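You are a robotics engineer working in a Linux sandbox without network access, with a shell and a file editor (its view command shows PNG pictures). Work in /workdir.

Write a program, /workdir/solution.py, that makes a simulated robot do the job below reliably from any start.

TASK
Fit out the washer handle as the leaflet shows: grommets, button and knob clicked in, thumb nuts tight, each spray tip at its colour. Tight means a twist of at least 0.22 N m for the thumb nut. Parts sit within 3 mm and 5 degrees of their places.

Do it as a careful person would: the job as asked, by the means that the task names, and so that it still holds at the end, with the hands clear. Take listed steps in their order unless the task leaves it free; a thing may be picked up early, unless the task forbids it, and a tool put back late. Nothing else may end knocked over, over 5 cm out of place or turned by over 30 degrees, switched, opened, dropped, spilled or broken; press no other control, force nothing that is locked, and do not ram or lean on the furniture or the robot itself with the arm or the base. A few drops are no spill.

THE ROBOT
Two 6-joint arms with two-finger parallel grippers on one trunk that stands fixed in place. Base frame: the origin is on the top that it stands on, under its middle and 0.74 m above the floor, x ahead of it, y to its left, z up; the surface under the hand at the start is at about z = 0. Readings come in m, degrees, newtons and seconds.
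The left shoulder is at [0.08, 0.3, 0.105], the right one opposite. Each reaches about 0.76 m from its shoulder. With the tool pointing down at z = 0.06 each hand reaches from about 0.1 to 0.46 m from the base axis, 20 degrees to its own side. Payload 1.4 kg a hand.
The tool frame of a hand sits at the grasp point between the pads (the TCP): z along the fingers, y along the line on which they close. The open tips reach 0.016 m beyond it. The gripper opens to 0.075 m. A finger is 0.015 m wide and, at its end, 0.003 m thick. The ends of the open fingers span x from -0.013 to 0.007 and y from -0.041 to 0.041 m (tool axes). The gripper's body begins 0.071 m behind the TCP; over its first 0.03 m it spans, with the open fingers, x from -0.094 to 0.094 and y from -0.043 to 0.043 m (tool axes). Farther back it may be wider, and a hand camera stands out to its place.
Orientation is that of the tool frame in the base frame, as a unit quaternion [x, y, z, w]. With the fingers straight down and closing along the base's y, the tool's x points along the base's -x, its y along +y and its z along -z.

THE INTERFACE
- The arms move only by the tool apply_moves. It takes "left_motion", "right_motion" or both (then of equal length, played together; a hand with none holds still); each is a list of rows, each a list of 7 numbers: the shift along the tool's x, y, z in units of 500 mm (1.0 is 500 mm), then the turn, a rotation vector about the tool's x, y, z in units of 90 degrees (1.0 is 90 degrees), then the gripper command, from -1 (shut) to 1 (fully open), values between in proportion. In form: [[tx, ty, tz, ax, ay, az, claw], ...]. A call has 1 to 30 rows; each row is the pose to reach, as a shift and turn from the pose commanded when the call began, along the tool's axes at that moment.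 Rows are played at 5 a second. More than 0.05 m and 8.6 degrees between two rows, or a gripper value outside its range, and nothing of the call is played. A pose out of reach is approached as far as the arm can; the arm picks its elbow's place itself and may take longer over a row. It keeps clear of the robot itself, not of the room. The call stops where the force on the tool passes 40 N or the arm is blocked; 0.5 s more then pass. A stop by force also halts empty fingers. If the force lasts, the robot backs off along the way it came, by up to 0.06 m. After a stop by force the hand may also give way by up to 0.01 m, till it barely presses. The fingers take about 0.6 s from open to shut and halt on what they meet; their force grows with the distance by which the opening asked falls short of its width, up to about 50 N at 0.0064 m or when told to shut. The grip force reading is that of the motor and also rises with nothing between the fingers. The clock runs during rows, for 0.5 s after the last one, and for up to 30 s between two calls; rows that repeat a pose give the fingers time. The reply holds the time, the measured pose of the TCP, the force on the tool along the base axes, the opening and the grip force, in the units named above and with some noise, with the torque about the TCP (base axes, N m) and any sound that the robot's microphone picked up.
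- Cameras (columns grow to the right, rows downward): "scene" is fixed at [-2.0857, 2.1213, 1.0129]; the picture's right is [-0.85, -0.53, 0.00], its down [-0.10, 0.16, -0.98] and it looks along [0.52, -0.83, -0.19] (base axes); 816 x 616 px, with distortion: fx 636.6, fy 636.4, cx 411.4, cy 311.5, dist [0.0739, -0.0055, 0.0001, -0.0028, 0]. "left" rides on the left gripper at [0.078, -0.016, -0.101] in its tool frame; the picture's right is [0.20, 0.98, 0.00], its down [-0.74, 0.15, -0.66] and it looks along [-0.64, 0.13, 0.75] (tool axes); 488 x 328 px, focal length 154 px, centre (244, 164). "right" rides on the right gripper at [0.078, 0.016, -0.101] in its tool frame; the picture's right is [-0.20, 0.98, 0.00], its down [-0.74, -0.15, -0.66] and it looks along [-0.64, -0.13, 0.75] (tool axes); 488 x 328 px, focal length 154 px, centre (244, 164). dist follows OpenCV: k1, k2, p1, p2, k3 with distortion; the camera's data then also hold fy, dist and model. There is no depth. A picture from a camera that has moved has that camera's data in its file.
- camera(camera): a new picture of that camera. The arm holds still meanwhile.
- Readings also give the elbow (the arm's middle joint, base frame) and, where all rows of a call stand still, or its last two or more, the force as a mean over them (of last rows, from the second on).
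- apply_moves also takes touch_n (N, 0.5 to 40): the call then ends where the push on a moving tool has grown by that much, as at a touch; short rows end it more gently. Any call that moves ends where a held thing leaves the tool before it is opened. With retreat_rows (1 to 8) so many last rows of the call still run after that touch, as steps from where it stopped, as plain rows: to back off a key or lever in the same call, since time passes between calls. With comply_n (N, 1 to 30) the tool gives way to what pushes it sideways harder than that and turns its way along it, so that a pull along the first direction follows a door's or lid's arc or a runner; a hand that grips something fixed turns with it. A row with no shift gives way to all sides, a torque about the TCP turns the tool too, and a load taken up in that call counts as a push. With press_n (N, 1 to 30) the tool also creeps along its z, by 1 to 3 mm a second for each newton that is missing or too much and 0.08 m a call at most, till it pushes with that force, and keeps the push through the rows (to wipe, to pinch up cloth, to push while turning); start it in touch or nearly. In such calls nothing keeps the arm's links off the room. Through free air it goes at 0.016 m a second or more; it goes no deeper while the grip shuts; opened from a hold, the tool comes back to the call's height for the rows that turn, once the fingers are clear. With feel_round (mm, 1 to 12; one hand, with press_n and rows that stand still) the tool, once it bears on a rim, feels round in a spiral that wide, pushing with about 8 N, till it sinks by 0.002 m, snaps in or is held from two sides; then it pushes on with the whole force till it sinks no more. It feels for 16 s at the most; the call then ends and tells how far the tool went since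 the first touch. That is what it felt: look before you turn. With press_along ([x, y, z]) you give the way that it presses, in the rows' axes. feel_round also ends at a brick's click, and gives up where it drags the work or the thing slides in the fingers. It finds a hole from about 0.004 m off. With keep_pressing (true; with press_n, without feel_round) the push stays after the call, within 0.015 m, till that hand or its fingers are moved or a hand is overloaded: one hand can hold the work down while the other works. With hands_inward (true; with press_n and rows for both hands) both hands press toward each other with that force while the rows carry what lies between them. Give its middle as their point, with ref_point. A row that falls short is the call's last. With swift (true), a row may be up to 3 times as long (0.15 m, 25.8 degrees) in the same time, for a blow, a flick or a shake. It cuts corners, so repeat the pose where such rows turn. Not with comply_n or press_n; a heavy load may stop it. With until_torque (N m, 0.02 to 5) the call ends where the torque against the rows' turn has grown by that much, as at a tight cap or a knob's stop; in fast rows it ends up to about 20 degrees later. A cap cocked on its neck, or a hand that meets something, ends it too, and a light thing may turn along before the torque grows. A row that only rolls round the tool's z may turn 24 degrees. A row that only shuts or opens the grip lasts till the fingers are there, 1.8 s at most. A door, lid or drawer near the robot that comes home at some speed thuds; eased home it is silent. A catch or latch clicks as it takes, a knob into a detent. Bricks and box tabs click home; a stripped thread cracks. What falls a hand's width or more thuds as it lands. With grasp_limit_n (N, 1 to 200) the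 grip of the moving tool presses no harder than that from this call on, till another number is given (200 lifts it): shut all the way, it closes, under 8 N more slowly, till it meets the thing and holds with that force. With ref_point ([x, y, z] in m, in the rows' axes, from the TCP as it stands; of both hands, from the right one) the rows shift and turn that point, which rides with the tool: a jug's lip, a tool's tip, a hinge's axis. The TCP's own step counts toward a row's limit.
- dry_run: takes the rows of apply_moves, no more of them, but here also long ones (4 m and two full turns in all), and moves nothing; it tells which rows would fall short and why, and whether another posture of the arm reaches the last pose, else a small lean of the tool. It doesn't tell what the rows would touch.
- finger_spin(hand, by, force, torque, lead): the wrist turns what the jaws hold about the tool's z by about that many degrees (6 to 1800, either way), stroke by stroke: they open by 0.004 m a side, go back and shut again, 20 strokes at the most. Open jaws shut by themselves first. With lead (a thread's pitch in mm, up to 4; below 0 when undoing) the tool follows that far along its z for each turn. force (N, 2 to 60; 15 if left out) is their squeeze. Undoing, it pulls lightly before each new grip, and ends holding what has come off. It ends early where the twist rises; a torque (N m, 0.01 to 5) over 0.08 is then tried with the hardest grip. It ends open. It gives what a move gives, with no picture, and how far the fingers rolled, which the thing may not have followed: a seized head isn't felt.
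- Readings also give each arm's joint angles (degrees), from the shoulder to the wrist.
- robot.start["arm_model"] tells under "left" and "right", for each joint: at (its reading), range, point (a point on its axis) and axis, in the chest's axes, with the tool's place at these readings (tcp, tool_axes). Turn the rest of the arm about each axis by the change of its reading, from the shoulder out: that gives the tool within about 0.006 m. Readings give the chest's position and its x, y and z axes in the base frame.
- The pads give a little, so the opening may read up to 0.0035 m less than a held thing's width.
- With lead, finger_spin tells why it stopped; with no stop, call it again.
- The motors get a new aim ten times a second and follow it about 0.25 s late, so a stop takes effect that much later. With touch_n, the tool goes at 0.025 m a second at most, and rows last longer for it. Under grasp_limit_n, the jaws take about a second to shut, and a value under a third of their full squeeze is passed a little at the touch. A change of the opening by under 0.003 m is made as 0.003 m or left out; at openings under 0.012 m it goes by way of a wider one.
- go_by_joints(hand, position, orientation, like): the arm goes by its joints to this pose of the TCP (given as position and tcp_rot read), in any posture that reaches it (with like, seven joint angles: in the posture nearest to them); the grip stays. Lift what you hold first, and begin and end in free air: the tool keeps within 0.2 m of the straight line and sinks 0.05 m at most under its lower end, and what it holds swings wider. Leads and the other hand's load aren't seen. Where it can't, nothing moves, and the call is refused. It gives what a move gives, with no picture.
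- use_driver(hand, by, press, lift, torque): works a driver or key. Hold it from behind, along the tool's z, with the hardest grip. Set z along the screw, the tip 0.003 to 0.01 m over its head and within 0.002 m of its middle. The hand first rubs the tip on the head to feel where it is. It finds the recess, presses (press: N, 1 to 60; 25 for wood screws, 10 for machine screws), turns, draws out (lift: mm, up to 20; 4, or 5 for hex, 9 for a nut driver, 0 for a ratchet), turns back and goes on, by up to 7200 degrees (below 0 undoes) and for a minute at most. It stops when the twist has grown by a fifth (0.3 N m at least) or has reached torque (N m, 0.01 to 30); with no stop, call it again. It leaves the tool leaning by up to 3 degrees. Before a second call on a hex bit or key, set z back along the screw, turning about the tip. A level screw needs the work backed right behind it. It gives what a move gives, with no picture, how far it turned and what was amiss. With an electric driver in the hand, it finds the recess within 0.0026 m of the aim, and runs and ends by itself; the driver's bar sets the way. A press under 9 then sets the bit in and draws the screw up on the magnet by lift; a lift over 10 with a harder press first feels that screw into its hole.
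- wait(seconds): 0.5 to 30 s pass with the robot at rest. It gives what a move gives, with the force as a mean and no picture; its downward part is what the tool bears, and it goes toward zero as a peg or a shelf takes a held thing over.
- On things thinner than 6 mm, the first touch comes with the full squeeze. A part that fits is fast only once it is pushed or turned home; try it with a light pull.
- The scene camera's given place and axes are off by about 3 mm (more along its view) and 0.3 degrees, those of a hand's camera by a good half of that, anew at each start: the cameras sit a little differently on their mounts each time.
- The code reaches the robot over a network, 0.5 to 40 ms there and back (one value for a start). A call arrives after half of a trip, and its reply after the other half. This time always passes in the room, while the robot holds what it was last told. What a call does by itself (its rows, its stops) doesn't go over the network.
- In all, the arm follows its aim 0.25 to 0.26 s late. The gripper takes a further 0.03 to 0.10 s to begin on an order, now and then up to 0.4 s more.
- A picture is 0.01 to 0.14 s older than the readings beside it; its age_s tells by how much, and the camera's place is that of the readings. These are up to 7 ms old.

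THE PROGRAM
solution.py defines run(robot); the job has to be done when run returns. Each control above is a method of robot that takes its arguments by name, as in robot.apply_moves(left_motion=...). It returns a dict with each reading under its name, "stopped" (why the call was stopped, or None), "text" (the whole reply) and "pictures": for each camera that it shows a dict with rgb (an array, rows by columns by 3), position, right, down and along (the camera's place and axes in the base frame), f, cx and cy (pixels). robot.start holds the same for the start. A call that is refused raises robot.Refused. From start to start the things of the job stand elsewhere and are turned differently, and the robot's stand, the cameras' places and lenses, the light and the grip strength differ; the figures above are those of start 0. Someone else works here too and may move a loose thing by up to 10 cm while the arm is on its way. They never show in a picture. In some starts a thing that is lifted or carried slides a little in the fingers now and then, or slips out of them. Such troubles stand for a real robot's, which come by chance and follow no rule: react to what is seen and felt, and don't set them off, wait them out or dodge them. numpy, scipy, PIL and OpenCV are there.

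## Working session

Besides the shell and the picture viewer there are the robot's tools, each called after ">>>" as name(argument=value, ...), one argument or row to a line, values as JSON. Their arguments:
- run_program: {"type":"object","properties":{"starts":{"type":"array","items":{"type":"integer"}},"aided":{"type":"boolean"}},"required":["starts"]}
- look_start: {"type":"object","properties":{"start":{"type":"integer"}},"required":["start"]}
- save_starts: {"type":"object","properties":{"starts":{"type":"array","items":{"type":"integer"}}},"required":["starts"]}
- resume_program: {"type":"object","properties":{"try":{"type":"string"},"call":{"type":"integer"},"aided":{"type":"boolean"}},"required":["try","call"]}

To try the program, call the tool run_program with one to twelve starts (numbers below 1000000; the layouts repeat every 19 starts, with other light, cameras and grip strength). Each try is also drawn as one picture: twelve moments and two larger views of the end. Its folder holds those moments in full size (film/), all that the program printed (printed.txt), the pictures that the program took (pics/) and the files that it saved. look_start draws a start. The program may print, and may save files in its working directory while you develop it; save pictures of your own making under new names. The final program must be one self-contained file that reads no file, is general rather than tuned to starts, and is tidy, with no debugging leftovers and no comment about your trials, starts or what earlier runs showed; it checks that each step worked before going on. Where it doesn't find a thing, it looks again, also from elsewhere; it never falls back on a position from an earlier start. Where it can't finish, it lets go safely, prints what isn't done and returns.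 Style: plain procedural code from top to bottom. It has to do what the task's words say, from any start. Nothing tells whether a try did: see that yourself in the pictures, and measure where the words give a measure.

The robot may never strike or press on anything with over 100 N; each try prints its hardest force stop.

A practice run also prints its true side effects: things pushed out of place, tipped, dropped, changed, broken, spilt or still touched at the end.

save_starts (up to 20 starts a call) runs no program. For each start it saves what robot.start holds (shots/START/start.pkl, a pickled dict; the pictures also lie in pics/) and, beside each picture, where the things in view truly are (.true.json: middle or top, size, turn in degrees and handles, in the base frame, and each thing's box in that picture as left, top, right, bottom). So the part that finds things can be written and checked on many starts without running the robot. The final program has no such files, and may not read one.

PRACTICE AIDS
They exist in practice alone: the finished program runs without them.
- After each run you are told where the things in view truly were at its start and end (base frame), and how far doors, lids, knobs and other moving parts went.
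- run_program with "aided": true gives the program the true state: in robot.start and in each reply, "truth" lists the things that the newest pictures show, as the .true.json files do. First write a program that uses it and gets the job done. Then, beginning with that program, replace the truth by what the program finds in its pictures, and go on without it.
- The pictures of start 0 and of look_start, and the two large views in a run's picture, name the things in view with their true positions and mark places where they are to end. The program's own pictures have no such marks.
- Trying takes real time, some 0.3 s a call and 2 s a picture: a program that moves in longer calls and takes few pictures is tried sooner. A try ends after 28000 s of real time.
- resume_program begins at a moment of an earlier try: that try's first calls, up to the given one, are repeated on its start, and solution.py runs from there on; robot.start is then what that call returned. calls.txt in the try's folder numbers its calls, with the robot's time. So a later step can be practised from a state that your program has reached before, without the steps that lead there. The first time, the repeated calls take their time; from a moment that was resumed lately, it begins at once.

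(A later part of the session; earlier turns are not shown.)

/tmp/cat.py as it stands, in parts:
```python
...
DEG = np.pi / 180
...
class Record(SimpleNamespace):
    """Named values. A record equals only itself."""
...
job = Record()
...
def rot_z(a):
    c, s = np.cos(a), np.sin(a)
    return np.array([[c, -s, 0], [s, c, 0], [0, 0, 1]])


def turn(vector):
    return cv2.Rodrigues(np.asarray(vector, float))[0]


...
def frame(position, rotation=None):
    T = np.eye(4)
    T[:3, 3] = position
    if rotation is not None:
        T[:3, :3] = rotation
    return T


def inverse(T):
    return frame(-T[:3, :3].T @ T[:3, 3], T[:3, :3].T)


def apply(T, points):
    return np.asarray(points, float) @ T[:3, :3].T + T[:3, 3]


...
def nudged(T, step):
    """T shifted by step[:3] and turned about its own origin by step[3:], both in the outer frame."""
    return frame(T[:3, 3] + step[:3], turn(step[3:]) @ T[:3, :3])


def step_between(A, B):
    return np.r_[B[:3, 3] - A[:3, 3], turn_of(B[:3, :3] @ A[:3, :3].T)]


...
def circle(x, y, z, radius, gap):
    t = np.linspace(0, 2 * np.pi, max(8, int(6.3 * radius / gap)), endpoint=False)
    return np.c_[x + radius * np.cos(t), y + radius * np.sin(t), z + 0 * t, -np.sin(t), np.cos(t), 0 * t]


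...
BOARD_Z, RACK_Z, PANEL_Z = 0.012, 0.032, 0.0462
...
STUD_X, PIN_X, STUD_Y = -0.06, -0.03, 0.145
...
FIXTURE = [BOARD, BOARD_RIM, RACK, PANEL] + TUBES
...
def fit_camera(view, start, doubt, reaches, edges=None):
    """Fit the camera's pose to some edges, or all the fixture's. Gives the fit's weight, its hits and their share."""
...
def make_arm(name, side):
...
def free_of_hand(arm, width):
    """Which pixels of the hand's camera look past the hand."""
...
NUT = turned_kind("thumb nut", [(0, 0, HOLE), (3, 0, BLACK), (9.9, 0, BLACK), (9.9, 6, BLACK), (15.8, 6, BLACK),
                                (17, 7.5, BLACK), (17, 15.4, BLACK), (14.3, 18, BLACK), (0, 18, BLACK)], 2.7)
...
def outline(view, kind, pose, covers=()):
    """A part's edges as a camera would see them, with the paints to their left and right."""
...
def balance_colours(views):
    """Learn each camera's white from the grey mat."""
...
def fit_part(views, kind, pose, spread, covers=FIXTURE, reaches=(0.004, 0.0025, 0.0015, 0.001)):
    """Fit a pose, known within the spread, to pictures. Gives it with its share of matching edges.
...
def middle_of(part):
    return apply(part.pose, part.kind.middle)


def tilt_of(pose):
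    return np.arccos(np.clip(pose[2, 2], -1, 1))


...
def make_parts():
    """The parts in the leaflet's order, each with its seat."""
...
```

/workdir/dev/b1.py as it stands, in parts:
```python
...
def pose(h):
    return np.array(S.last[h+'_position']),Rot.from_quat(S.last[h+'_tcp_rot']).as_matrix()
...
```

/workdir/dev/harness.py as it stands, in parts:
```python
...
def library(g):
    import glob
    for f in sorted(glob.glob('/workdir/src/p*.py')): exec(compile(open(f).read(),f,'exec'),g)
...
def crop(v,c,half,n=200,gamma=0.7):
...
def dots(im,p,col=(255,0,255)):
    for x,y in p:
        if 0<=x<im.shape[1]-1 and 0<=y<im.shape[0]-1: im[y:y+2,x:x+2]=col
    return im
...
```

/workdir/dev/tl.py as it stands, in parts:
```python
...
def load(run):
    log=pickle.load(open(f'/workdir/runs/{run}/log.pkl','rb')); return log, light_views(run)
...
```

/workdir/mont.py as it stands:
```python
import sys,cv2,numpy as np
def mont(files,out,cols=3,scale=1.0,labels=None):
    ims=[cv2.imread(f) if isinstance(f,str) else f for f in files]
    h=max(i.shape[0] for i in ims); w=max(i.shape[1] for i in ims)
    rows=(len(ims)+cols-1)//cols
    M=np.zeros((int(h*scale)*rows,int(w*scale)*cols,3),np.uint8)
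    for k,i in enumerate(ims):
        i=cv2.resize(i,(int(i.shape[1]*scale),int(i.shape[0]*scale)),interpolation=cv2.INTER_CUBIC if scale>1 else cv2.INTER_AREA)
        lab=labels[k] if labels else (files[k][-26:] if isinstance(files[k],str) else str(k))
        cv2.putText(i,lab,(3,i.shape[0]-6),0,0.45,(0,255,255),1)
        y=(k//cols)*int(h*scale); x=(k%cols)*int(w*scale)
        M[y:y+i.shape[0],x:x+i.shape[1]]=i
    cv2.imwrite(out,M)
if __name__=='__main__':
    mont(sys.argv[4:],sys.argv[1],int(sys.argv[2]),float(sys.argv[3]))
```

View /tmp/m.png

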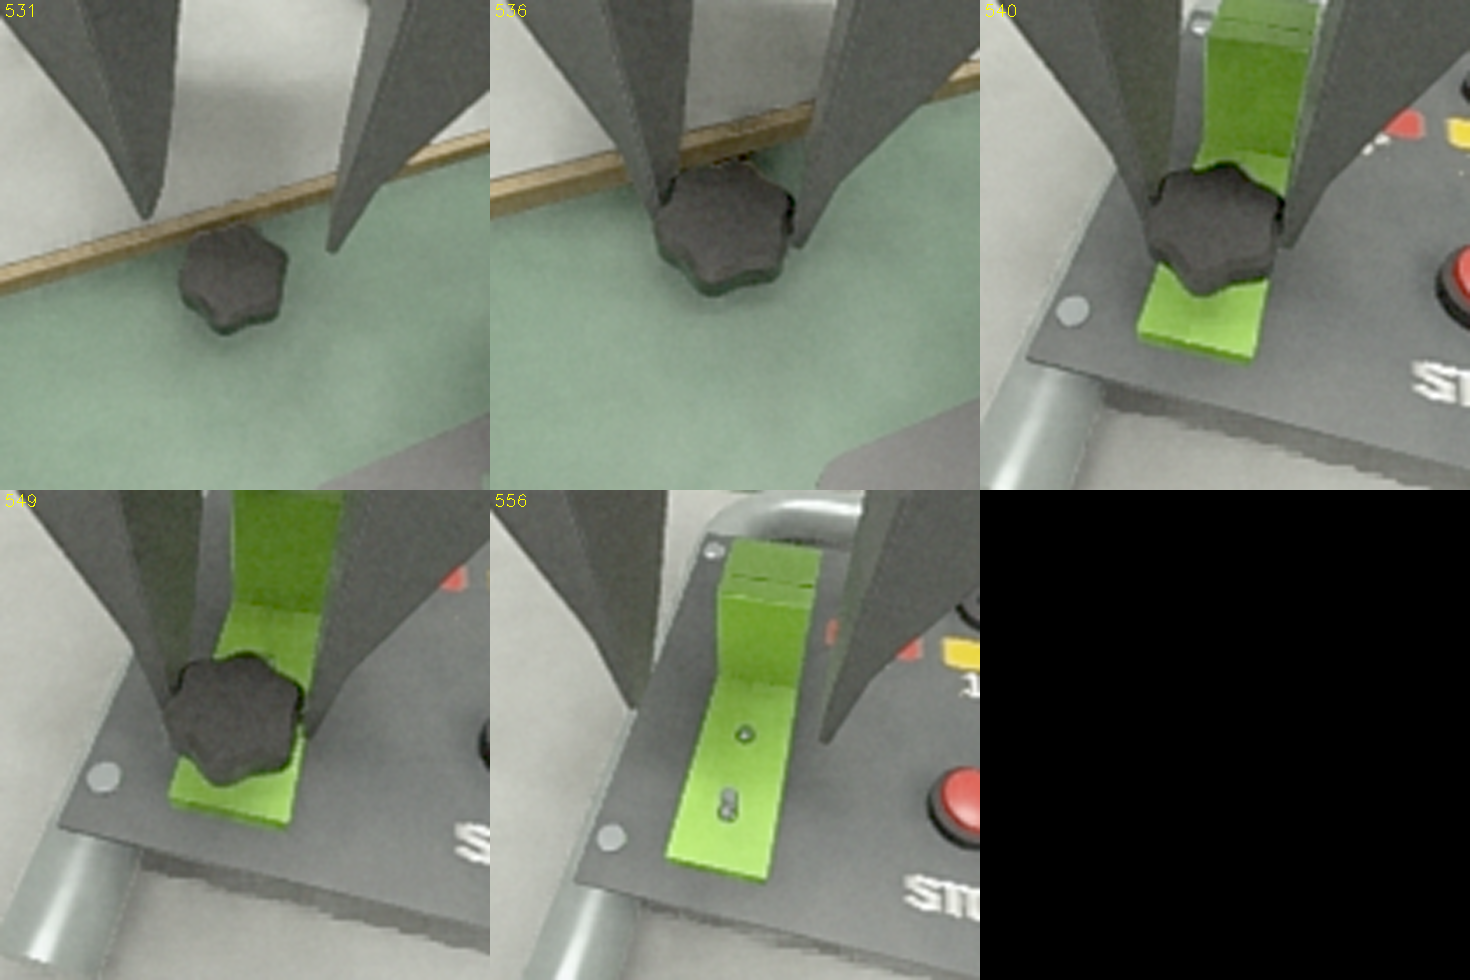

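```bash
cd /workdir; cat src/p2_scene.py; cat dev/harness.py
```

```text
# ---------------------------------------------------------------- shapes and their edges


def box(x0, x1, y0, y1, z0, z1, paint=None, pose=None):
    return Record(kind="box", low=np.array([x0, y0, z0]), high=np.array([x1, y1, z1]), paint=paint, pose=pose)


def drum(radius, z0, z1, paint=None, x=0.0, y=0.0, bore=0.0, pose=None):
    return Record(kind="drum", low=np.array([x - radius, y - radius, z0]), high=np.array([x + radius, y + radius, z1]),
                  at=np.array([x, y]), radius=radius, bore=bore, paint=paint, pose=pose)


def placed(solids, T):
    return [Record(**{**vars(solid), "pose": T if solid.pose is None else T @ solid.pose}) for solid in solids]


def distance_to(solid, points):
    """How far points lie outside a solid; negative inside it."""
    if solid.pose is not None:
        points = (points - solid.pose[:3, 3]) @ solid.pose[:3, :3]
    out = np.maximum(solid.low - points, points - solid.high)
    if solid.kind == "drum":
        out = np.stack([norm(points[..., :2] - solid.at) - solid.radius, out[..., 2]], -1)
    return norm(np.maximum(out, 0)) + np.minimum(out.max(-1), 0)


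def segment(a, b, gap):
    """Points along an edge, each with the edge's direction."""
    a, b = np.array(a, float), np.array(b, float)
    count = max(1, int(norm(b - a) / gap))
    along = (np.arange(count)[:, None] + 0.5) / count
    return np.hstack([a + along * (b - a), np.tile(unit(b - a), (count, 1))])


def circle(x, y, z, radius, gap):
    t = np.linspace(0, 2 * np.pi, max(8, int(6.3 * radius / gap)), endpoint=False)
    return np.c_[x + radius * np.cos(t), y + radius * np.sin(t), z + 0 * t, -np.sin(t), np.cos(t), 0 * t]


def rectangle(x0, x1, y0, y1, z, gap, inset=0.0):
    corners = np.array([[x0, y0, z], [x1, y0, z], [x1, y1, z], [x0, y1, z], [x0, y0, z]])
    return np.vstack([segment(a + unit(b - a) * inset, b - unit(b - a) * inset, gap)
                      for a, b in zip(corners, corners[1:])])


def with_contrast(edges, contrast=(0, 0, 0)):
    """Add how the colour changes from outside to inside an outline; zeros where that is not known."""
    return np.hstack([edges, np.tile(unit(np.array(contrast, float)), (len(edges), 1))])


def ray_spans(solid, starts, ways, shrink=0.0):
    """Where rays enter and leave a solid, in multiples of their ways; a miss enters after it leaves."""
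    if solid.pose is not None:
        starts, ways = (starts - solid.pose[:3, 3]) @ solid.pose[:3, :3], ways @ solid.pose[:3, :3]
    ways = ways + 1e-12
    axes = slice(0, 3) if solid.kind == "box" else slice(2, 3)
    a = (solid.low[axes] + shrink - starts[..., axes]) / ways[..., axes]
    b = (solid.high[axes] - shrink - starts[..., axes]) / ways[..., axes]
    enter, leave = np.minimum(a, b).max(-1), np.maximum(a, b).min(-1)
    if solid.kind == "box":
        return enter, leave
    x, y, dx, dy = starts[..., 0] - solid.at[0], starts[..., 1] - solid.at[1], ways[..., 0], ways[..., 1]
    dd, along, off = dx * dx + dy * dy, x * dx + y * dy, x * x + y * y
    square = along * along - dd * (off - (solid.radius - shrink) ** 2)
    root = np.sqrt(np.maximum(square, 0))
    enter = np.maximum((-along - root) / dd, enter)
    leave = np.where(square > 0, np.minimum((root - along) / dd, leave), enter - 1)
    if solid.bore:
        root = np.sqrt(np.maximum(along * along - dd * (off - (solid.bore + shrink) ** 2), 0))
        inner, outer = (-along - root) / dd, (root - along) / dd
        enter, leave = (np.where((enter > inner) & (enter < outer), outer, enter),
                        np.where((leave > inner) & (leave < outer), inner, leave))
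    return enter, leave


def hidden(points, eye, solids, shrink=0.0002):
    covered = np.zeros(len(points), bool)
    for solid in solids:
        enter, leave = ray_spans(solid, points, eye - points, shrink)
        covered |= (leave > np.maximum(enter, 0)) & (enter < 1)
    return covered


# ---------------------------------------------------------------- the handle on its board

BOARD_Z, RACK_Z, PANEL_Z = 0.012, 0.032, 0.0462
TIP_COLOURS = ["red", "yellow", "green", "white", "blue"]
TIP_HOLES = [np.array([0.06, 0.1 - 0.05 * k]) for k in range(5)]
BUTTON_HOLE, SPINDLE, CLEANER_HOLE = np.array([-0.04, 0.065]), np.array([-0.04, 0.0]), np.array([-0.04, -0.065])
STUD_X, PIN_X, STUD_Y = -0.06, -0.03, 0.145
RACK_HOLES = [np.array([-0.105 + 0.05 * k, -0.34]) for k in range(5)]
LABEL_X = 0.0334

BOARD = box(-0.1366, 0.1766, -0.4266, 0.4266, 0, BOARD_Z)
BOARD_RIM = box(-0.14, 0.18, -0.43, 0.43, 0, 0.01)
RACK = box(-0.125, 0.165, -0.355, -0.325, BOARD_Z, RACK_Z)
PANEL = box(-0.09, 0.09, -0.19, 0.19, PANEL_Z - 0.004, PANEL_Z)
TUBES = [box(-0.12, 0.15, s * 0.19 - 0.016, s * 0.19 + 0.016, BOARD_Z, 0.04) for s in (-1, 1)]
TUBES.append(box(0.133, 0.167, -0.19, 0.19, BOARD_Z, 0.04))
FIXTURE = [BOARD, BOARD_RIM, RACK, PANEL] + TUBES
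BENCH = box(-1, 1, -2, 2, -0.2, 0)
POSTS = [drum(0.003, PANEL_Z, PANEL_Z + height, x=x, y=y) for height, x, y in
         [(0.021, STUD_X, STUD_Y), (0.021, STUD_X, -STUD_Y), (0.009, PIN_X, STUD_Y), (0.009, PIN_X, -STUD_Y),
          (0.012, *SPINDLE)]]
# The leaflet and the washing behind the board.
BACKDROP = [box(0, 0.2, -0.22, 0.22, -0.1, 0.33, pose=frame([0.198, 0, 0], rot_y(36 * DEG))),
            box(0.205, 0.42, -0.51, -0.25, 0, 0.07), box(0.24, 0.42, -0.51, -0.25, 0, 0.145)]

LABEL_COLOURS = np.array([(180, 35, 35), (220, 185, 30), (50, 140, 60), (200, 200, 200), (50, 80, 180)])
PANEL_EDGES = np.vstack(
    [with_contrast(rectangle(-0.09, 0.09, -0.19, 0.19, PANEL_Z, 0.008, 0.004), (-1, -1, -1)),
     with_contrast(circle(*BUTTON_HOLE, PANEL_Z, 0.0102, 0.003)),
     with_contrast(circle(*CLEANER_HOLE, PANEL_Z, 0.0033, 0.002), (-1, -1, -1))]
    + [with_contrast(circle(*hole, PANEL_Z, 0.0095, 0.004)) for hole in TIP_HOLES]
    + [with_contrast(rectangle(LABEL_X - 0.0079, LABEL_X + 0.0079, y - 0.0201, y + 0.0201, PANEL_Z + 0.0005,
                               0.003, 0.003), colour - 62) for (_, y), colour in zip(TIP_HOLES, LABEL_COLOURS)])
BOARD_EDGES = np.vstack(
    [with_contrast(rectangle(-0.1363, 0.1766, -0.4265, 0.4265, BOARD_Z, 0.01, 0.004), (-0.5, 0.25, 1)),
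     with_contrast(rectangle(-0.14, 0.18, -0.43, 0.43, 0.01, 0.01, 0.004), (1, 0.3, -0.5)),
     with_contrast(rectangle(-0.125, 0.165, -0.355, -0.325, RACK_Z, 0.008, 0.002))]
    + [with_contrast(circle(*hole, RACK_Z, 0.006, 0.004)) for hole in RACK_HOLES])


def board_edges():
    """The board's edges in the work frame, which moves with the handle."""
    return np.c_[apply(job.board, BOARD_EDGES[:, :3]), BOARD_EDGES[:, 3:]]


def rack_holes():
    return apply(job.board, np.c_[RACK_HOLES, [RACK_Z] * len(RACK_HOLES)])[:, :2]


# ---------------------------------------------------------------- pictures

POSE_NOISE = np.diag(np.r_[[0.0006] * 3, [0.15 * DEG] * 3] ** 2)


def project(view, points):
    local = (points - view.pose[:3, 3]) @ view.pose[:3, :3]
    return local[..., :2] / np.maximum(local[..., 2:], 1e-3) * view.f + view.centre, local[..., 2]


def sample(image, pixels, how=cv2.INTER_LINEAR):
    pixels = pixels.astype(np.float32)
    return cv2.remap(image, pixels[..., 0], pixels[..., 1], how)


def in_sight(view, pixels, depth):
    """Whether pixels lie in the picture and are not covered by the hand."""
    height, width = view.free.shape
    u, v = np.clip(pixels[..., 0], 0, width - 1), np.clip(pixels[..., 1], 0, height - 1)
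    return (depth > 0.02) & view.free[np.rint(v).astype(int), np.rint(u).astype(int)]


def find_edges(view, edges, reach):
    """Search the picture across each model edge. Gives the edges found, their pixels, normals and weights."""
    pixels, depth = project(view, edges[:, :3])
    keep = np.flatnonzero(in_sight(view, pixels, depth))
    if not len(keep):
        return keep, np.zeros((0, 2)), np.zeros((0, 2)), np.zeros(0)
    pixels = pixels[keep]
    along = unit(project(view, edges[keep, :3] + 1e-4 * edges[keep, 3:6])[0] - pixels)
    normals = along[:, ::-1] * [1, -1]
    offsets = np.arange(-reach - 1, reach + 1.01, 0.5)
    grid = pixels[:, None] + offsets[:, None] * normals[:, None]
    profile = sum(sample(view.image, grid + k * along[:, None], cv2.INTER_CUBIC) for k in (-0.5, 0.5)) / 2
    change, contrast, offsets = profile[:, 2:] - profile[:, :-2], edges[keep, None, 6:9], offsets[2:-2]
    slope = np.where(contrast.any(-1), np.maximum(np.sum(change * contrast, -1), 0), norm(change))
    left, mid, right = slope[:, :-2], slope[:, 1:-1], slope[:, 2:]
    score = np.where((mid >= left) & (mid >= right), np.sqrt(mid) * np.exp(-(offsets / reach) ** 2 * 0.6), 0)
    best = (np.arange(len(keep)), score.argmax(1))
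    offset = offsets[best[1]] + 0.25 * (left - right)[best] / np.minimum((left - 2 * mid + right)[best], -1e-6)
    weights = np.where((score[best] > 0) & (mid[best] > 7), np.minimum(mid[best] / 22, 1), 0)
    return keep, pixels + normals * offset[:, None], normals, weights


def edge_misses(view, points, pixels, normals):
    """How far the found edges lie from the points, and how a shift of each point changes that."""
    at, depth = project(view, points)
    gradient = np.c_[normals * view.f, -np.sum(normals * (at - view.centre), 1)] / depth[:, None]
    return np.sum((pixels - at) * normals, 1), gradient @ view.pose[:3, :3].T


def fit_camera(view, start, doubt, reaches, edges=None):
    """Fit the camera's pose to some edges, or all the fixture's. Gives the fit's weight, its hits and their share."""
    expected, prior = view.pose, np.linalg.inv(doubt)
    view.pose, eye = start, start[:3, 3]
    edges = np.vstack([PANEL_EDGES, board_edges()]) if edges is None else edges
    edges = edges[norm(edges[:, :3] - eye) < 0.5]
    edges = edges[~hidden(edges[:, :3], eye, view.covers)]
    for reach in reaches:
        keep, pixels, normals, weights = find_edges(view, edges, reach)
        points = edges[keep, :3]
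        if reach > 6:
            on_label = np.abs(points[:, 2] - PANEL_Z - 0.0005) < 1e-4
            weights = weights * edges[keep, 6:].any(1) * np.where(on_label, 0.3, 1)
        for _ in range(3):
            miss, gradient = edge_misses(view, points, pixels, normals)
            J = -np.hstack([gradient, cross(points - view.pose[:3, 3], gradient)])
            w = weights / (1 + (miss / (0.22 * reach)) ** 2) ** (2 if reach < 6 else 1) / (0.4 * min(reach, 6)) ** 2
            H = J.T @ (J * w[:, None])
            step = np.linalg.solve(H + prior, J.T @ (w * miss) + prior @ step_between(view.pose, expected))
            view.pose = nudged(view.pose, step)
    hits = np.sum((np.abs(miss) < 0.6) & (weights > 0))
    return H, hits, hits / max(len(keep), 1)


def snapshot(arm):
    """A picture of the arm's camera, placed where the calibration expects it."""
    picture = job.robot.camera(camera=arm.name)["pictures"][arm.name]
    read = frame(picture["position"], np.c_[picture["right"], picture["down"], picture["along"]])
    q = solve_joints(arm.side, read @ inverse(arm.mount))
    if not np.isnan(q).any():
        arm.lag, arm.q = np.clip(arm.lag + q - arm.q, -BACKLASH, BACKLASH), q
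    view = Record(arm=arm, image=picture["rgb"].astype(np.float32), f=picture["f"], q=arm.q, lag=arm.lag,
                  centre=np.array([picture["cx"], picture["cy"]]) - 0.5, width=arm.width,
                  torque=weight_torque(arm.side, arm.q), covers=[*FIXTURE], free=free_of_hand(arm, arm.width), maps=None)
    expect_camera(view)
    for part in job.parts:
        if part.pose is not None:
            view.covers += placed(part.kind.solids, tool_pose(arm) @ arm.grip if part is arm.held else part.pose)
    return view


def expect_camera(view):
    view.pose, J = camera_model(view.arm, view.q, view.lag, view.torque, view.arm.model)
    view.doubt = J @ view.arm.doubt @ J.T + POSE_NOISE


def sighting(view, weight):
    return view.q, view.lag, view.torque, view.pose, weight @ np.linalg.inv(np.eye(6) + POSE_NOISE @ weight)


def learn_from(view, weight):
    arm = view.arm
    arm.sightings.append(sighting(view, weight))
    if len(arm.sightings) > 60:
        del arm.sightings[job.random.integers(14, 44)]
    calibrate(arm, 3 if len(arm.sightings) < 6 else 1)


def place_camera(view):
    """Find the camera's pose in a picture: near where it is expected, or else farther round. Gives the fit's weight."""
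    expect_camera(view)
    expected, fits = view.pose, []
    blur = np.sqrt(np.trace(view.doubt[:3, :3]) / 0.16 ** 2 + np.trace(view.doubt[3:, 3:])) * view.f
    for leeway, widest, handicap in ((2, 2.2 * blur, 0.0), (12, max(2.2 * blur, 10), 0.1)):
        if all(fit[0] < 0.7 for fit in fits):
            view.pose, reaches = expected, [r for r in (14, 9, 6, 4) if r < widest] + [3, 2, 1.5]
            weight, hits, share = fit_camera(view, expected, view.doubt * leeway, reaches)
            fits.append(((share - handicap) * (hits > 24), weight, view.pose))
    share, weight, pose = max(fits, key=lambda fit: fit[0])
    view.fitted = share > 0.45
    view.pose = pose if view.fitted else expected
    note(*["UNFIT %d %.2f" % (hits, share)] * (not view.fitted), *["wide"] * bool(view.fitted and pose is not fits[0][2]))
    return weight


def look(arm, learn=True):
    """Take a picture, find the camera's pose in it and correct the arm's calibration by that."""
    view = snapshot(arm)
    weight = place_camera(view)
    if view.fitted and learn:
        learn_from(view, weight)
    arm.fix = view.pose @ inverse(camera_model(arm, view.q, view.lag, view.torque, arm.model)[0])
    return view


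def recalibrate(arm, views):
    """Fit the arm's first pictures again, now that its calibration tells well where to search."""
    weights = [place_camera(view) for view in views]
    arm.sightings = [sighting(view, weight) for view, weight in zip(views, weights) if view.fitted] or arm.sightings
    arm.fix = np.eye(4)
    calibrate(arm)
    calibrate(arm)


def sight_fingers(view):
    """Learn from the open fingers' outline how the camera sits on the hand."""
    arm = view.arm
    own = Record(image=view.image, f=view.f, centre=view.centre, free=np.ones_like(view.free), covers=[],
                 pose=camera_mount(arm))
    edges = finger_edges(arm.side, view.width)
    weight, _, share = fit_camera(own, own.pose, np.diag(MODEL_SPREAD[MOUNT] ** 2), (4, 3, 2, 1.5), edges)
    if share > 0.75:
        arm.finger_sightings.append((step_between(arm.mount, own.pose), weight / 12))


def top_view(view, xs, ys, z):
    grid = np.stack(np.broadcast_arrays(xs[:, None], ys[None, :], z), -1)
    pixels, depth = project(view, grid)
    return np.where(in_sight(view, pixels, depth)[..., None], sample(view.image, pixels), np.float32(70))


def find_panel(arm):
    """Find the panel by its row of coloured labels, with no calibration to go by. Gives the view."""
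    view = snapshot(arm)
    cell, expected, guesses = 0.003, view.pose, []
    pattern = np.full((14, 92, 3), 62, np.float32)
    for k, colour in enumerate(LABEL_COLOURS[::-1]):
        left = round(39 + (k - 2) * 0.05 / cell)
        pattern[4:10, left:left + 14] = colour
    xs, ys = np.arange(-0.15, 0.25, cell), np.arange(-0.4, 0.4, cell)
    spread = np.array([0, 0, 0.008, 3 * DEG, 3 * DEG, 5 * DEG])
    for attempt in range(240):
        near = guesses[attempt % 4][1] if attempt >= 120 else expected
        view.pose = nudged(near, job.random.normal(size=6) * spread * (0.3 if attempt >= 120 else 1))
        match = cv2.matchTemplate(top_view(view, xs, ys, PANEL_Z), pattern, cv2.TM_CCOEFF_NORMED)
        _, score, _, (column, row) = cv2.minMaxLoc(np.nan_to_num(match))
        guesses.append((score, shifted(view.pose, [LABEL_X - xs[row] - 6.5 * cell, -ys[column] - 45.5 * cell, 0])))
        guesses.sort(key=lambda guess: -guess[0])
    fits, labels = [], frame([LABEL_X, 0, PANEL_Z])
    for k, tilt in enumerate(np.arange(-9, 9.1, 1.5) * DEG):
        view.pose, start = expected, labels @ frame([0, 0, 0], rot_y(tilt)) @ inverse(labels) @ guesses[k % 3][1]
        fits.append((*fit_camera(view, start, view.doubt, (20, 15, 10, 7, 5, 4, 3, 2, 1.5)[k % 2:]), view.pose))
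    weight, hits, share, view.pose = max(fits, key=lambda fit: fit[1])
    if guesses[0][0] < 0.5 or hits < 150 or share < 0.6:
        return None
    view.fitted = True
    learn_from(view, weight)
    calibrate(arm, 3)
    return view


def make_arm(name, side):
    right, along = unit(np.array([0.2028 * side, 0.9792, 0])), unit(np.array([-0.643, 0.1332 * side, 0.7541]))
    right = unit(right - along * (right @ along))
    mean = MODEL_MEAN.copy()
    mean[:2] = [-0.3, -0.1]
    return Record(name=name, side=side, q=None, aim=None, lag=np.zeros(6), claw=1.0, anchored=False, calls=0,
                  parked=False, fix=np.eye(4), mean=mean, model=mean.copy(), spread=MODEL_SPREAD.copy(),
                  doubt=np.diag(MODEL_SPREAD ** 2), sightings=[], finger_sightings=[], held=None, grip=None,
                  first_grip=None, failures=[], white=None,
                  mount=frame([0.078, -0.0161 * side, -0.1013], np.c_[right, cross(along, right), along]))


import pickle, time, os, sys, traceback, numpy as np, cv2
np.set_printoptions(precision=4,suppress=True,linewidth=200)
class Recorder:
    """Logs calls and replies; keeps truth aside."""
    def __init__(s,robot):
        s.r=robot; s.Refused=robot.Refused; s.start=robot.start; s.log=[('start',{},s.pack(robot.start))]; s.truths=[]; s.note(robot.start); s.cpu=time.process_time()
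    def note(s,r):
        t=r.get('truth')
        if t: s.truths.append(t['things'] if isinstance(t,dict) else t)
    def pack(s,r):
        r=dict(r)
        if r.get('pictures'): r['pictures']={k:dict(p,rgb=None) for k,p in r['pictures'].items()}
        r['text']='\n'.join(l for l in r.get('text','').split('\n') if not l.startswith(('left','right','chest','truth','clock')))[:600]
        return r
    def __getattr__(s,name):
        def f(**k):
            try: r=getattr(s.r,name)(**k)
            except s.Refused as e:
                s.log.append((name,k,{'refused':str(e)})); raise
            s.log.append((name,k,s.pack(r))); s.note(r); return r
        return f
    def dump(s): pickle.dump(s.log,open('log.pkl','wb'))
def unpack(r):
    r=dict(r)
    if r.get('pictures'): r['pictures']={k:dict(p,rgb=cv2.imdecode(p['rgb'],1)) for k,p in r['pictures'].items()}
    return r
class Replay:
    class Refused(Exception): pass
    class End(BaseException): pass
    def __init__(s,run,stop=None):
        s.log=pickle.load(open(f'/workdir/runs/{run}/log.pkl','rb')); s.start=unpack(s.log[0][2]); s.i=0; s.stop=stop or len(s.log); s.truths=[]
        Recorder.note(s,s.start)
    def __getattr__(s,name):
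        def f(**k):
            s.i+=1
            if s.i>=s.stop: raise s.End()
            n,k0,r=s.log[s.i]
            if n!=name: print('DIVERGED',s.i,n,name); raise s.End()
            if 'refused' in r: raise s.Refused(r['refused'])
            Recorder.note(s,r); return unpack(r)
        return f
def library(g):
    import glob
    for f in sorted(glob.glob('/workdir/src/p*.py')): exec(compile(open(f).read(),f,'exec'),g)
def slim(view):
    d={k:v for k,v in vars(view).items() if k not in('arm','image') and not k.startswith('_')}
    d['name']=view.arm.name; d['png']=cv2.imencode('.png',view.image.astype('u1'))[1]; d['free']=cv2.imencode('.png',view.free.astype('u1'))[1]; d.pop('maps',None)
    return d
def fat(d):
    from types import SimpleNamespace as R
    v=R(**d); v.image=cv2.imdecode(v.png,1).astype('f4'); v.free=cv2.imdecode(v.free,0)>0; v.arm=R(name=v.name,side=1 if v.name=='left' else -1); return v
def load_views(run): return [fat(d) for d in pickle.load(open(f'/workdir/runs/{run}/views.pkl','rb'))]
def up(im): return np.ascontiguousarray(im[::-1,::-1,::-1]).astype('u1')
sys.path.insert(0,'/workdir')
from mont import mont
def overlay(v,P,k=2,col=(255,0,255),im=None):
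    if im is None: im=cv2.resize(np.ascontiguousarray(v.image[...,::-1]).astype('u1'),None,fx=k,fy=k,interpolation=cv2.INTER_CUBIC)
    Q=(P[:,:3]-v.pose[:3,3])@v.pose[:3,:3]; Q=Q[Q[:,2]>0.01]; p=((Q[:,:2]/Q[:,2:]*v.f+v.centre+0.5)*k-0.5).round().astype(int)
    p=p[(p[:,0]>=0)&(p[:,0]<im.shape[1]-1)&(p[:,1]>=0)&(p[:,1]<im.shape[0]-1)]
    im[p[:,1],p[:,0]]=col
    if k>=2: im[p[:,1]+1,p[:,0]]=col; im[p[:,1],p[:,0]+1]=col
    return im
def flip(im): return im[::-1,::-1].copy()
def crop(v,c,half,n=200,gamma=0.7):
    z=c-v.pose[:3,3]; z=z/np.linalg.norm(z); x=np.cross(z,[0,0,1.]); x/=np.linalg.norm(x); y=np.cross(z,x); a=np.linspace(-half,half,n)
    Q=(c+a[None,:,None]*x+a[:,None,None]*y-v.pose[:3,3])@v.pose[:3,:3]; p=(Q[...,:2]/np.maximum(Q[...,2:],1e-3)*v.f+v.centre).astype('f4')
    im=np.clip(cv2.remap(v.image,p[...,0],p[...,1],cv2.INTER_CUBIC),0,255)
    im=(255*(im[...,::-1]/255)**gamma).astype('u1').copy()
    def pix(P):
        d=P[:,:3]-v.pose[:3,3]; d=d*(np.linalg.norm(c-v.pose[:3,3])/(d@z))[:,None]
        return ((np.c_[d@x,d@y]+half)/(2*half)*(n-1)).round().astype(int)
    return im,pix
def dots(im,p,col=(255,0,255)):
    for x,y in p:
        if 0<=x<im.shape[1]-1 and 0<=y<im.shape[0]-1: im[y:y+2,x:x+2]=col
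    return im
RUNS=['012_start0']+['013_start%d'%s for s in (1,4,6,7,8,10,13,14,16,17)]

import glob
def pics(run):
    F=glob.glob(f'/workdir/runs/{run}/pics/*t.png')
    return sorted(F,key=lambda f:(int(os.path.basename(f).split('_')[0]),f))[2:]
def light_views(run):
    from types import SimpleNamespace as R
    V=[R(**d) for d in pickle.load(open(f'/workdir/runs/{run}/light_views.pkl','rb'))]
    for v,f in zip(V,pics(run)): v.file=f; v.maps=None
    return V
def loaded(v):
    v.image=cv2.imread(v.file)[...,::-1].astype('f4'); return v
class Rerun:
    """Replays a recorded try with its pictures, whatever the program asks."""
    class Refused(Exception): pass
    class End(BaseException): pass
    def __init__(s,run,stop=None):
        s.log=pickle.load(open(f'/workdir/runs/{run}/log.pkl','rb')); s.files=pics(run); s.i=0; s.k=0; s.stop=stop or len(s.log); s.truths=[]
        s.start=dict(s.log[0][2]); s.start['pictures']={k:dict(p,rgb=np.zeros((328,488,3),'u1')) for k,p in s.start['pictures'].items()}; Recorder.note(s,s.start)
    def __getattr__(s,name):
        def f(**k):
            s.i+=1
            if s.i>=s.stop: raise s.End()
            n,k0,r=s.log[s.i]
            if n!=name: print('DIVERGED',s.i,n,name); raise s.End()
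            if 'refused' in r: raise s.Refused(r['refused'])
            Recorder.note(s,r)
            if n=='camera':
                r=dict(r,pictures={c:dict(p,rgb=cv2.imread(s.files[s.k])[...,::-1].copy()) for c,p in r['pictures'].items()}); s.k+=1
            return r
        return f
```

```bash
cd /workdir/dev; cat > ua.py <<'E'
# place the cameras of an unaided try's pictures offline
from harness import *; library(globals()); import json
def note(*a,**k): pass
job.board=np.eye(4); job.random=np.random.default_rng(0); job.picture_size=(328,488); job.parts=make_parts()
job.left,job.right=job.arms=make_arm('left',1),make_arm('right',-1)
def uview(run,name,origin,width=0.033,tries=60):
    d=json.load(open(f'/workdir/runs/{run}/pics/{name}.json')); job.focal=d['f']; arm=job.left if 'left' in name else job.right
    v=Record(arm=arm,image=cv2.imread(f'/workdir/runs/{run}/pics/{name}.png')[...,::-1].astype('f4'),f=d['f'],centre=np.array([d['cx'],d['cy']])-.5,covers=[*FIXTURE],free=free_of_hand(arm,width),maps=None,fitted=True)
    read=frame(np.array(d['position'])-[*origin,0],np.c_[d['right'],d['down'],d['along']]); u,_,w=np.linalg.svd(read[:3,:3]); read[:3,:3]=u@w
    sp=np.r_[[.006]*3,[2.5*DEG]*3]; fits=[]
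    for k in range(tries):
        v.pose=read
        s=nudged(read if k<tries*.6 else max(fits,key=lambda f:f[1])[3],job.random.normal(size=6)*sp*(1 if k<tries*.6 else .3))
        fits.append((*fit_camera(v,s,np.diag(sp**2)*4,(14,9,6,4,3,2,1.5)),v.pose))
    _,h,s,v.pose=max(fits,key=lambda f:f[1]); v.read=read
    print(name,h,round(s,2),step_between(read,v.pose)*np.r_[[1e3]*3,[1/DEG]*3]); return v
if __name__=='__main__':
    V=[uview('028_start92',n,(0.314,0.091)) for n in ('540_left','549_left','556_left')]
    balance_colours(V); ims=[]
    for v in V[:2]:
        tool=v.pose@inverse(v.arm.mount); print('tool',tool[:3,3]*1e3,'lean',np.arccos(-tool[2,2])/DEG)
        fits=[]
        for k in range(150):
            c=apply(tool,[0.001,0,0.017]+job.random.normal(size=3)*[.003,.001,.003])
            s=frame(c,turn(tool[:3,1]*job.random.uniform(-35,35)*DEG)@rot_z(job.random.uniform(0,60)*DEG))@frame(-NUT.middle)
            fits.append(fit_part([v],NUT,s,np.r_[.002,.002,.002,[6*DEG]*3],FIXTURE))
        fits.sort(key=lambda f:-f.share)
        for f in fits[:8]: print('%.2f'%f.share,'base of nut',f.pose[:3,3]*1e3,'axis',f.pose[:3,2],'tilt %.0f'%(tilt_of(f.pose)/DEG),'in tool',apply(inverse(tool)@f.pose,[0,0,.0145])*1e3)
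        im,pix=crop(v,middle_of(fits[0]),.04,500,.55); dots(im,pix(apply(fits[0].pose,outline(v,NUT,fits[0].pose)[0][:,:3]))); dots(im,pix(circle(STUD_X,STUD_Y,PANEL_Z+.021,.003,.001)),(0,255,255)); ims.append(im)
    cv2.imwrite('/tmp/m.png',np.hstack(ims))
E
python ua.py
```

```text
540_left 271 0.68 [ 6.3283  6.8428  1.3068  1.8962  3.8758 -1.246 ]
549_left 272 0.7 [ 6.8855  2.9712  3.1386  1.8541  3.7877 -1.2637]
556_left 301 0.7 [ 6.7337  5.796   1.0166  1.6448  3.6801 -1.34  ]
tool [-56.7963 144.8475  96.0062] lean 3.136934328344295
0.82 base of nut [-59.5363 144.9976  72.2973] axis [-0.1326 -0.0014  0.9912] tilt 8 in tool [5.041  0.5516 9.1224]
0.82 base of nut [-60.5802 144.8104  72.55  ] axis [-0.0546 -0.004   0.9985] tilt 3 in tool [4.9446 0.3119 8.7756]
0.82 base of nut [-60.0595 144.6406  71.9927] axis [-0.0912  0.017   0.9957] tilt 5 in tool [4.9762 0.4682 9.3676]
0.80 base of nut [-60.3173 144.304   73.3287] axis [-0.1214  0.0289  0.9922] tilt 7 in tool [5.6206 0.2716 8.0608]
0.80 base of nut [-60.0395 144.5249  73.0259] axis [-0.1468  0.0296  0.9887] tilt 9 in tool [5.7219 0.5168 8.4014]
0.77 base of nut [-59.7329 144.9869  71.2097] axis [-0.0651 -0.0013  0.9979] tilt 4 in tool [ 4.3008  0.5627 10.1445]
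0.77 base of nut [-57.9225 145.0941  68.9807] axis [-0.0871  0.0081  0.9962] tilt 5 in tool [ 2.8994  0.8597 12.449 ]
0.76 base of nut [-58.189  145.0089  72.3394] axis [-0.2577 -0.0017  0.9662] tilt 15 in tool [5.5204 0.5778 9.4217]
tool [-58.0129 143.4443  86.9434] lean 1.6133434875429435
0.74 base of nut [-62.563  143.8121  64.3451] axis [-0.1119 -0.0311  0.9932] tilt 7 in tool [5.9416 0.0722 8.3654]
0.73 base of nut [-61.8769 143.8523  63.7567] axis [-0.1341 -0.0093  0.9909] tilt 8 in tool [5.5528 0.4234 8.9754]
0.73 base of nut [-61.8628 143.8229  63.7249] axis [-0.1433 -0.0174  0.9895] tilt 8 in tool [5.6739 0.279  9.0315]
0.73 base of nut [-55.1656 144.3249  63.713 ] axis [-0.6223 -0.0185  0.7825] tilt 39 in tool [ 5.8284  0.7807 12.0486]
0.72 base of nut [-61.0679 143.9648  60.7951] axis [-0.0574  0.003   0.9983] tilt 3 in tool [ 3.547   0.6847 11.7736]
0.71 base of nut [-63.4165 143.7951  64.5612] axis [-0.0307 -0.0131  0.9994] tilt 2 in tool [5.6208 0.309  8.0493]
0.71 base of nut [-61.8243 143.4658  63.0002] axis [-0.1008  0.0233  0.9946] tilt 6 in tool [4.9971 0.5003 9.6627]
0.71 base of nut [-58.1321 143.5854  66.294 ] axis [-0.5339 -0.0216  0.8453] tilt 32 in tool [7.6249 0.0187 8.6092]
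```

View /tmp/m.png

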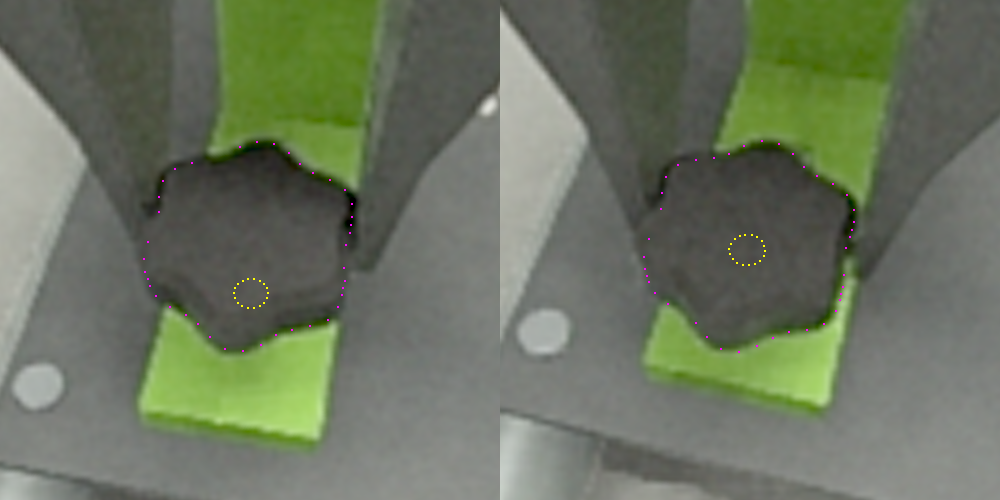

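```bash
cd /workdir; python - <<'E'
import cv2,numpy as np
ims=[]
for n in (531,536,540,549,583,588,592,599):
    im=cv2.imread(f'/workdir/runs/028_start92/pics/{n}_left.png')[::-1,::-1]
    im=(255*(im/255)**0.5).astype('u1')
    im=cv2.resize(im[145:235,198:288],(360,360),interpolation=cv2.INTER_CUBIC)
    cv2.putText(im,str(n),(4,16),0,0.55,(0,255,255),1); ims.append(im)
cv2.imwrite('/tmp/m.png',np.vstack([np.hstack(ims[:4]),np.hstack(ims[4:])]))
E
grep -h "pick thumb nut" runs/027_*/notes.txt runs/025_*/notes.txt | sed -E 's/^#[0-9]+ v[0-9]+ pick thumb nut //' | cut -c1-260
```

```text
left 0.7 lean0 0.90 [0.0 0.4 0.1] e [-1.0 0.0 0.9] w32.4 grip 0.84 [-0.3 -0.1 0.0] hand 0.82 hand 0.69 [0.4 -0.1 0.8] 0 enter [-0.8 -0.1 -5.5] t2.7 4:1.6
left 0.7 lean0 0.91 [-0.0 -0.1 0.1] e [-0.4 -0.6 0.5] w32.4 grip 0.84 [-0.1 0.5 0.1] hand 0.83 hand 0.82 enter [0.2 0.5 -7.0] t1.4 4:-0.3
#586 v129 wide pick thumb nut left 0.7 lean0 0.89 [0.5 -1.0 0.1] e [-0.1 0.1 0.0] w32.6 grip 0.79 [0.3 0.3 0.1] hand 0.84 hand 0.53 enter [0.0 0.1 -7.0] t1.4 4:-0.4
left 0.9 lean8 0.91 [-0.1 -0.1 0.1] e [0.2 -0.6 -0.1] w32.5 grip 0.74 [0.2 0.2 0.1] hand 0.69 OFF 1.7 hand 0.76 hand 0.64 enter [0.5 0.1 -7.1] t0.9 4:-0.3
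left 0.7 lean0 0.91 [0.1 -0.2 0.0] e [-0.5 -0.8 0.6] w32.4 grip 0.85 [-0.3 0.2 0.0] hand 0.82 hand 0.48 enter [-0.6 -0.2 -6.2] t2.4 4:0.6
left 0.8 lean8 0.90 [0.1 -0.3 0.0] e [0.4 0.7 0.2] w32.4 grip 0.76 [-0.3 0.1 0.0] hand 0.71 hand 0.72 enter [-0.2 0.2 -6.6] t1.2 4:0.0
#433 v98 wide pick thumb nut left 0.8 lean0 0.90 [0.2 -0.7 0.1] e [-1.1 -0.3 0.7] w32.6 grip 0.84 [0.4 0.1 0.0] hand 0.83 hand 0.57 [0.3 0.1 0.6] 0 enter [-0.5 0.2 -5.9] t2.2 4:1.2
left 1.1 lean8 0.91 [-0.1 0.1 0.1] e [-0.3 -0.5 -0.4] w32.6 grip 0.77 [0.1 0.4 0.1] hand 0.70 hand 0.75 enter [0.7 0.1 -7.2] t1.0 4:-0.4
left 0.8 lean0 0.91 [-0.0 0.3 0.0] e [-0.4 -1.0 0.6] w32.5 grip 0.85 [-0.0 0.3 0.0] hand 0.82 hand 0.62 enter [0.3 0.1 -7.0] t1.6 4:0.2
left 9.2 lean24 0.87 [0.4 0.4 -0.1] e [0.1 -0.6 0.9] w32.5 grip 0.87 [-0.1 0.0 -0.0] down 1 0.0 [-178.6 -79.4 5.8] t36 1.6 hand 0.78
right 1.0 lean0 0.86 [0.4 -1.5 -0.0] e [0.7 0.0 0.5] w32.5 wide grip 0.79 [0.2 0.9 0.0] hand 0.81 hand 0.85 enter [0.2 -0.7 -5.6] t1.2 4:0.9
#474 v113 wide pick thumb nut left 1.0 lean0 0.81 [-0.0 -1.9 0.1] e [-1.1 -1.3 -0.9] w32.4 wide grip 0.74 [-0.2 0.2 0.0] hand 0.71 hand 0.48 enter [-0.1 0.1 -6.9] t1.9 4:0.1
left 0.9 lean8 0.88 [-0.4 0.0 -0.0] e [1.0 0.6 -0.3] w32.4 grip 0.78 [-0.2 0.0 0.0] hand 0.71 hand 0.70 enter [0.5 -0.2 -6.8] t0.6 4:-0.3
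left 0.7 lean0 0.89 [0.1 -0.0 0.1] e [-0.2 -1.0 1.0] w32.4 grip 0.85 [-0.3 0.1 0.0] hand 0.76 hand 0.64 enter [-0.4 0.4 -6.5] t1.9 4:0.7
left 0.8 lean8 0.89 [0.5 -0.0 0.1] e [-0.3 0.1 0.9] w32.4 grip 0.76 [-0.6 -0.0 0.0] hand 0.69 OFF 2.8 hand 0.74 hand 0.72 enter [0.1 0.1 -6.8] t0.9 4:-0.2
left 0.8 lean0 0.91 [-0.1 -0.8 0.1] e [-0.0 -0.6 -0.6] w32.5 grip 0.85 [-0.2 -0.0 0.0] hand 0.82 hand 0.51 [0.3 -0.1 0.6] 0 enter [0.2 -0.0 -6.5] t1.1 4:0.6
left 0.8 lean0 0.89 [0.1 0.2 0.1] e [0.1 0.3 -1.5] w32.5 grip 0.85 [-0.3 -0.1 0.0] hand 0.85 OFF 1.3 hand 0.82 hand 0.82 enter [0.2 0.2 -7.0] t0.2 4:0.3
left 0.7 lean0 0.90 [0.1 0.5 0.0] e [0.3 -0.4 0.4] w32.5 grip 0.84 [-0.0 -0.1 0.0] hand 0.84 hand 0.50 enter [-0.8 0.2 -5.9] t1.7 4:1.1
left 1.6 lean16 0.82 [-0.0 0.4 0.1] e [0.9 -0.4 1.0] w32.5 grip 0.84 [-0.3 -0.4 -0.0] hand 0.85 hand 0.84 enter [1.7 -0.7 -1.0] t0.5 hand 0.88 urged [0.4 -0.2 -7.1] 4:0.5
left 0.8 lean0 0.89 [0.5 0.3 0.1] e [-0.5 -0.3 -0.1] w32.6 grip 0.82 [0.3 1.0 0.1] hand 0.83 hand 0.81 enter [0.2 -1.2 -7.7] t1.1 4:-0.7
left 2.5 lean24 0.88 [-0.1 0.1 0.1] e [0.0 0.4 -0.0] w32.4 grip 0.88 [0.4 0.6 0.1] hand 0.81 OFF 1.1 hand 0.86 OFF 1.4 hand 0.86 hand 0.84 enter [0.0 -0.4 -4.1] t1.1 4:-1.2
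#613 v141 wide pick thumb nut left 0.7 lean0 0.91 [-0.1 -2.5 0.1] e [0.3 0.1 -1.1] w32.4 wide grip 0.80 [1.6 0.7 0.1] hand 0.84 hand 0.82 enter [1.2 0.5 -3.7] t0.8 4:-0.6
left 0.9 lean8 0.90 [1.1 -1.6 0.0] e [0.4 0.7 0.9] w32.4 grip 0.78 [0.1 0.3 0.1] hand 0.76 OFF 1.4 hand 0.71 OFF 1.7 hand 0.73 OFF 1.5 hand 0.71 hand 0.73 enter [0.3 0.1 -7.4] t1.6 4:-0.3
left 1.3 lean0 0.81 [-0.1 -1.1 0.0] e [-0.6 0.9 0.1] w32.4 grip 0.84 [-0.2 0.1 0.0] hand 0.77 wide hand 0.70 enter [1.6 -0.3 -7.9] t0.8 4:-0.6
left 2.3 lean24 0.89 [-1.6 1.1 -0.0] e [-0.7 -0.8 -0.3] w32.4 grip 0.88 [0.9 -0.1 0.1] hand 0.83 hand 0.78 enter [1.9 -0.8 -1.2] t0.4 wide hand 0.76 urged [1.8 0.9 -7.1] 4:0.8
#403 v92 wide pick thumb nut left 0.7 lean0 0.90 [2.4 1.3 0.0] e [0.4 -0.1 -0.1] w32.5 grip 0.82 [-1.4 -1.2 -0.1] hand 0.80 hand 0.60 enter [-1.5 -0.2 -5.7] t1.3 4:1.9
left 1.0 lean8 0.90 [-0.9 1.1 0.0] e [0.3 -0.6 0.2] w32.5 grip 0.75 [-0.0 0.4 0.1] hand 0.71 OFF 1.7 hand 0.73 hand 0.74 enter [0.2 0.2 -6.7] t1.8 4:-0.3
left 0.7 lean0 0.89 [-0.1 0.4 -0.0] e [-0.6 -0.7 0.7] w32.3 grip 0.85 [-0.1 0.3 0.0] hand 0.83 hand 0.54 enter [-0.5 0.2 -6.6] t2.5 4:0.1
left 0.9 lean8 0.88 [0.2 1.1 -0.0] e [0.2 -0.1 1.2] w32.5 grip 0.77 [-0.0 0.2 0.0] hand 0.70 hand 0.73 enter [0.6 -0.2 -6.8] t0.9 4:-0.1
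#448 v106 wide pick thumb nut left 0.7 lean0 0.92 [0.1 0.2 0.1] e [0.5 0.3 0.9] w32.6 grip 0.85 [0.2 0.7 0.0] hand 0.71 hand 0.68 enter [1.9 0.0 0.8] t1.4 hand 0.74 hand 0.51 enter [-1.8 -0.1 -4.9] t2.9 4:2.2
left 1.0 lean8 0.89 [0.6 0.1 0.0] e [0.4 -1.1 0.6] w32.6 grip 0.77 [-0.0 0.8 0.1] hand 0.75 hand 0.75 enter [-0.1 0.1 -6.7] t1.4 4:-0.2
left 0.7 lean0 0.90 [-0.5 0.2 -0.0] e [0.3 0.9 -0.1] w32.4 grip 0.87 [-0.3 0.4 0.0] hand 0.76 hand 0.64 [0.1 0.0 1.7] 1 enter [0.1 0.2 -6.0] t2.4 4:1.0
left 0.8 lean8 0.90 [0.2 -0.3 0.0] e [0.3 -0.6 0.5] w32.4 grip 0.77 [-0.0 0.7 0.1] hand 0.69 hand 0.63 enter [-0.2 -0.0 -6.5] t0.9 4:0.6
left 0.8 lean0 0.89 [0.5 0.3 -0.0] e [-0.5 -0.1 0.3] w32.5 grip 0.81 [-0.2 -0.2 -0.0] wide hand 0.73 wide hand 0.81 enter [0.8 0.1 -2.6] t0.5 wide hand 0.78 urged [1.2 -0.2 -7.4] 4:0.2
left 2.5 lean24 0.89 [-0.1 0.2 -0.1] e [0.2 -1.0 1.1] w32.5 grip 0.90 [0.5 0.6 0.0] wide hand 0.71 OFF 1.7 hand 0.79 hand 0.81 enter [-0.7 0.9 -6.3] t1.0 4:-0.1
left 1.6 lean8 0.83 [0.4 -0.8 0.1] e [0.4 0.7 -0.3] w32.6 grip 0.74 [0.1 0.2 0.0] hand 0.66 hand 0.75 enter [2.6 -0.8 1.0] t0.5 hand 0.75 hand 0.83 enter [-2.2 0.3 -5.8] t3.3 4:1.5
left 0.9 lean8 0.90 [-0.3 -0.0 0.1] e [0.4 -0.0 0.8] w32.6 grip 0.78 [-0.0 0.5 0.1] hand 0.74 wide hand 0.75 enter [1.9 -0.8 -8.6] t1.8 4:-2.2
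left 0.8 lean0 0.90 [-0.7 0.9 0.1] e [0.1 -0.3 0.4] w32.5 grip 0.84 [-0.6 -0.7 -0.0] hand 0.80 hand 0.56 [0.4 0.0 0.7] 0 enter [-0.9 -0.0 -5.7] t2.2 4:1.4
#594 v117 wide pick thumb nut left 1.0 lean8 0.89 [-0.2 -0.6 0.1] e [-0.5 -0.3 1.1] w32.5 wide grip 0.76 [1.4 0.4 0.1] hand 0.78 hand 0.73 enter [-0.7 -0.9 -1.4] t1.4 hand 0.73 urged [-1.4 -0.9 -1.4] hand 0.72 hand 0.67 enter [0.1 -0.5 -2.4] t2.0 hand 0.62 urg
left 0.8 lean0 0.90 [1.4 0.0 -0.1] e [-0.9 -0.2 0.4] w32.6 grip 0.83 [-1.0 -0.3 -0.0] hand 0.72 hand 0.50 enter [-0.7 -0.0 -7.4] t2.0 4:-0.2
#642 v137 wide pick thumb nut left 0.8 lean0 0.89 [-0.3 -0.3 -0.1] e [-0.6 -0.4 1.1] w32.6 grip 0.82 [-0.3 0.3 0.0] hand 0.80 hand 0.77 enter [0.1 0.1 -6.9] t1.6 4:0.4
```

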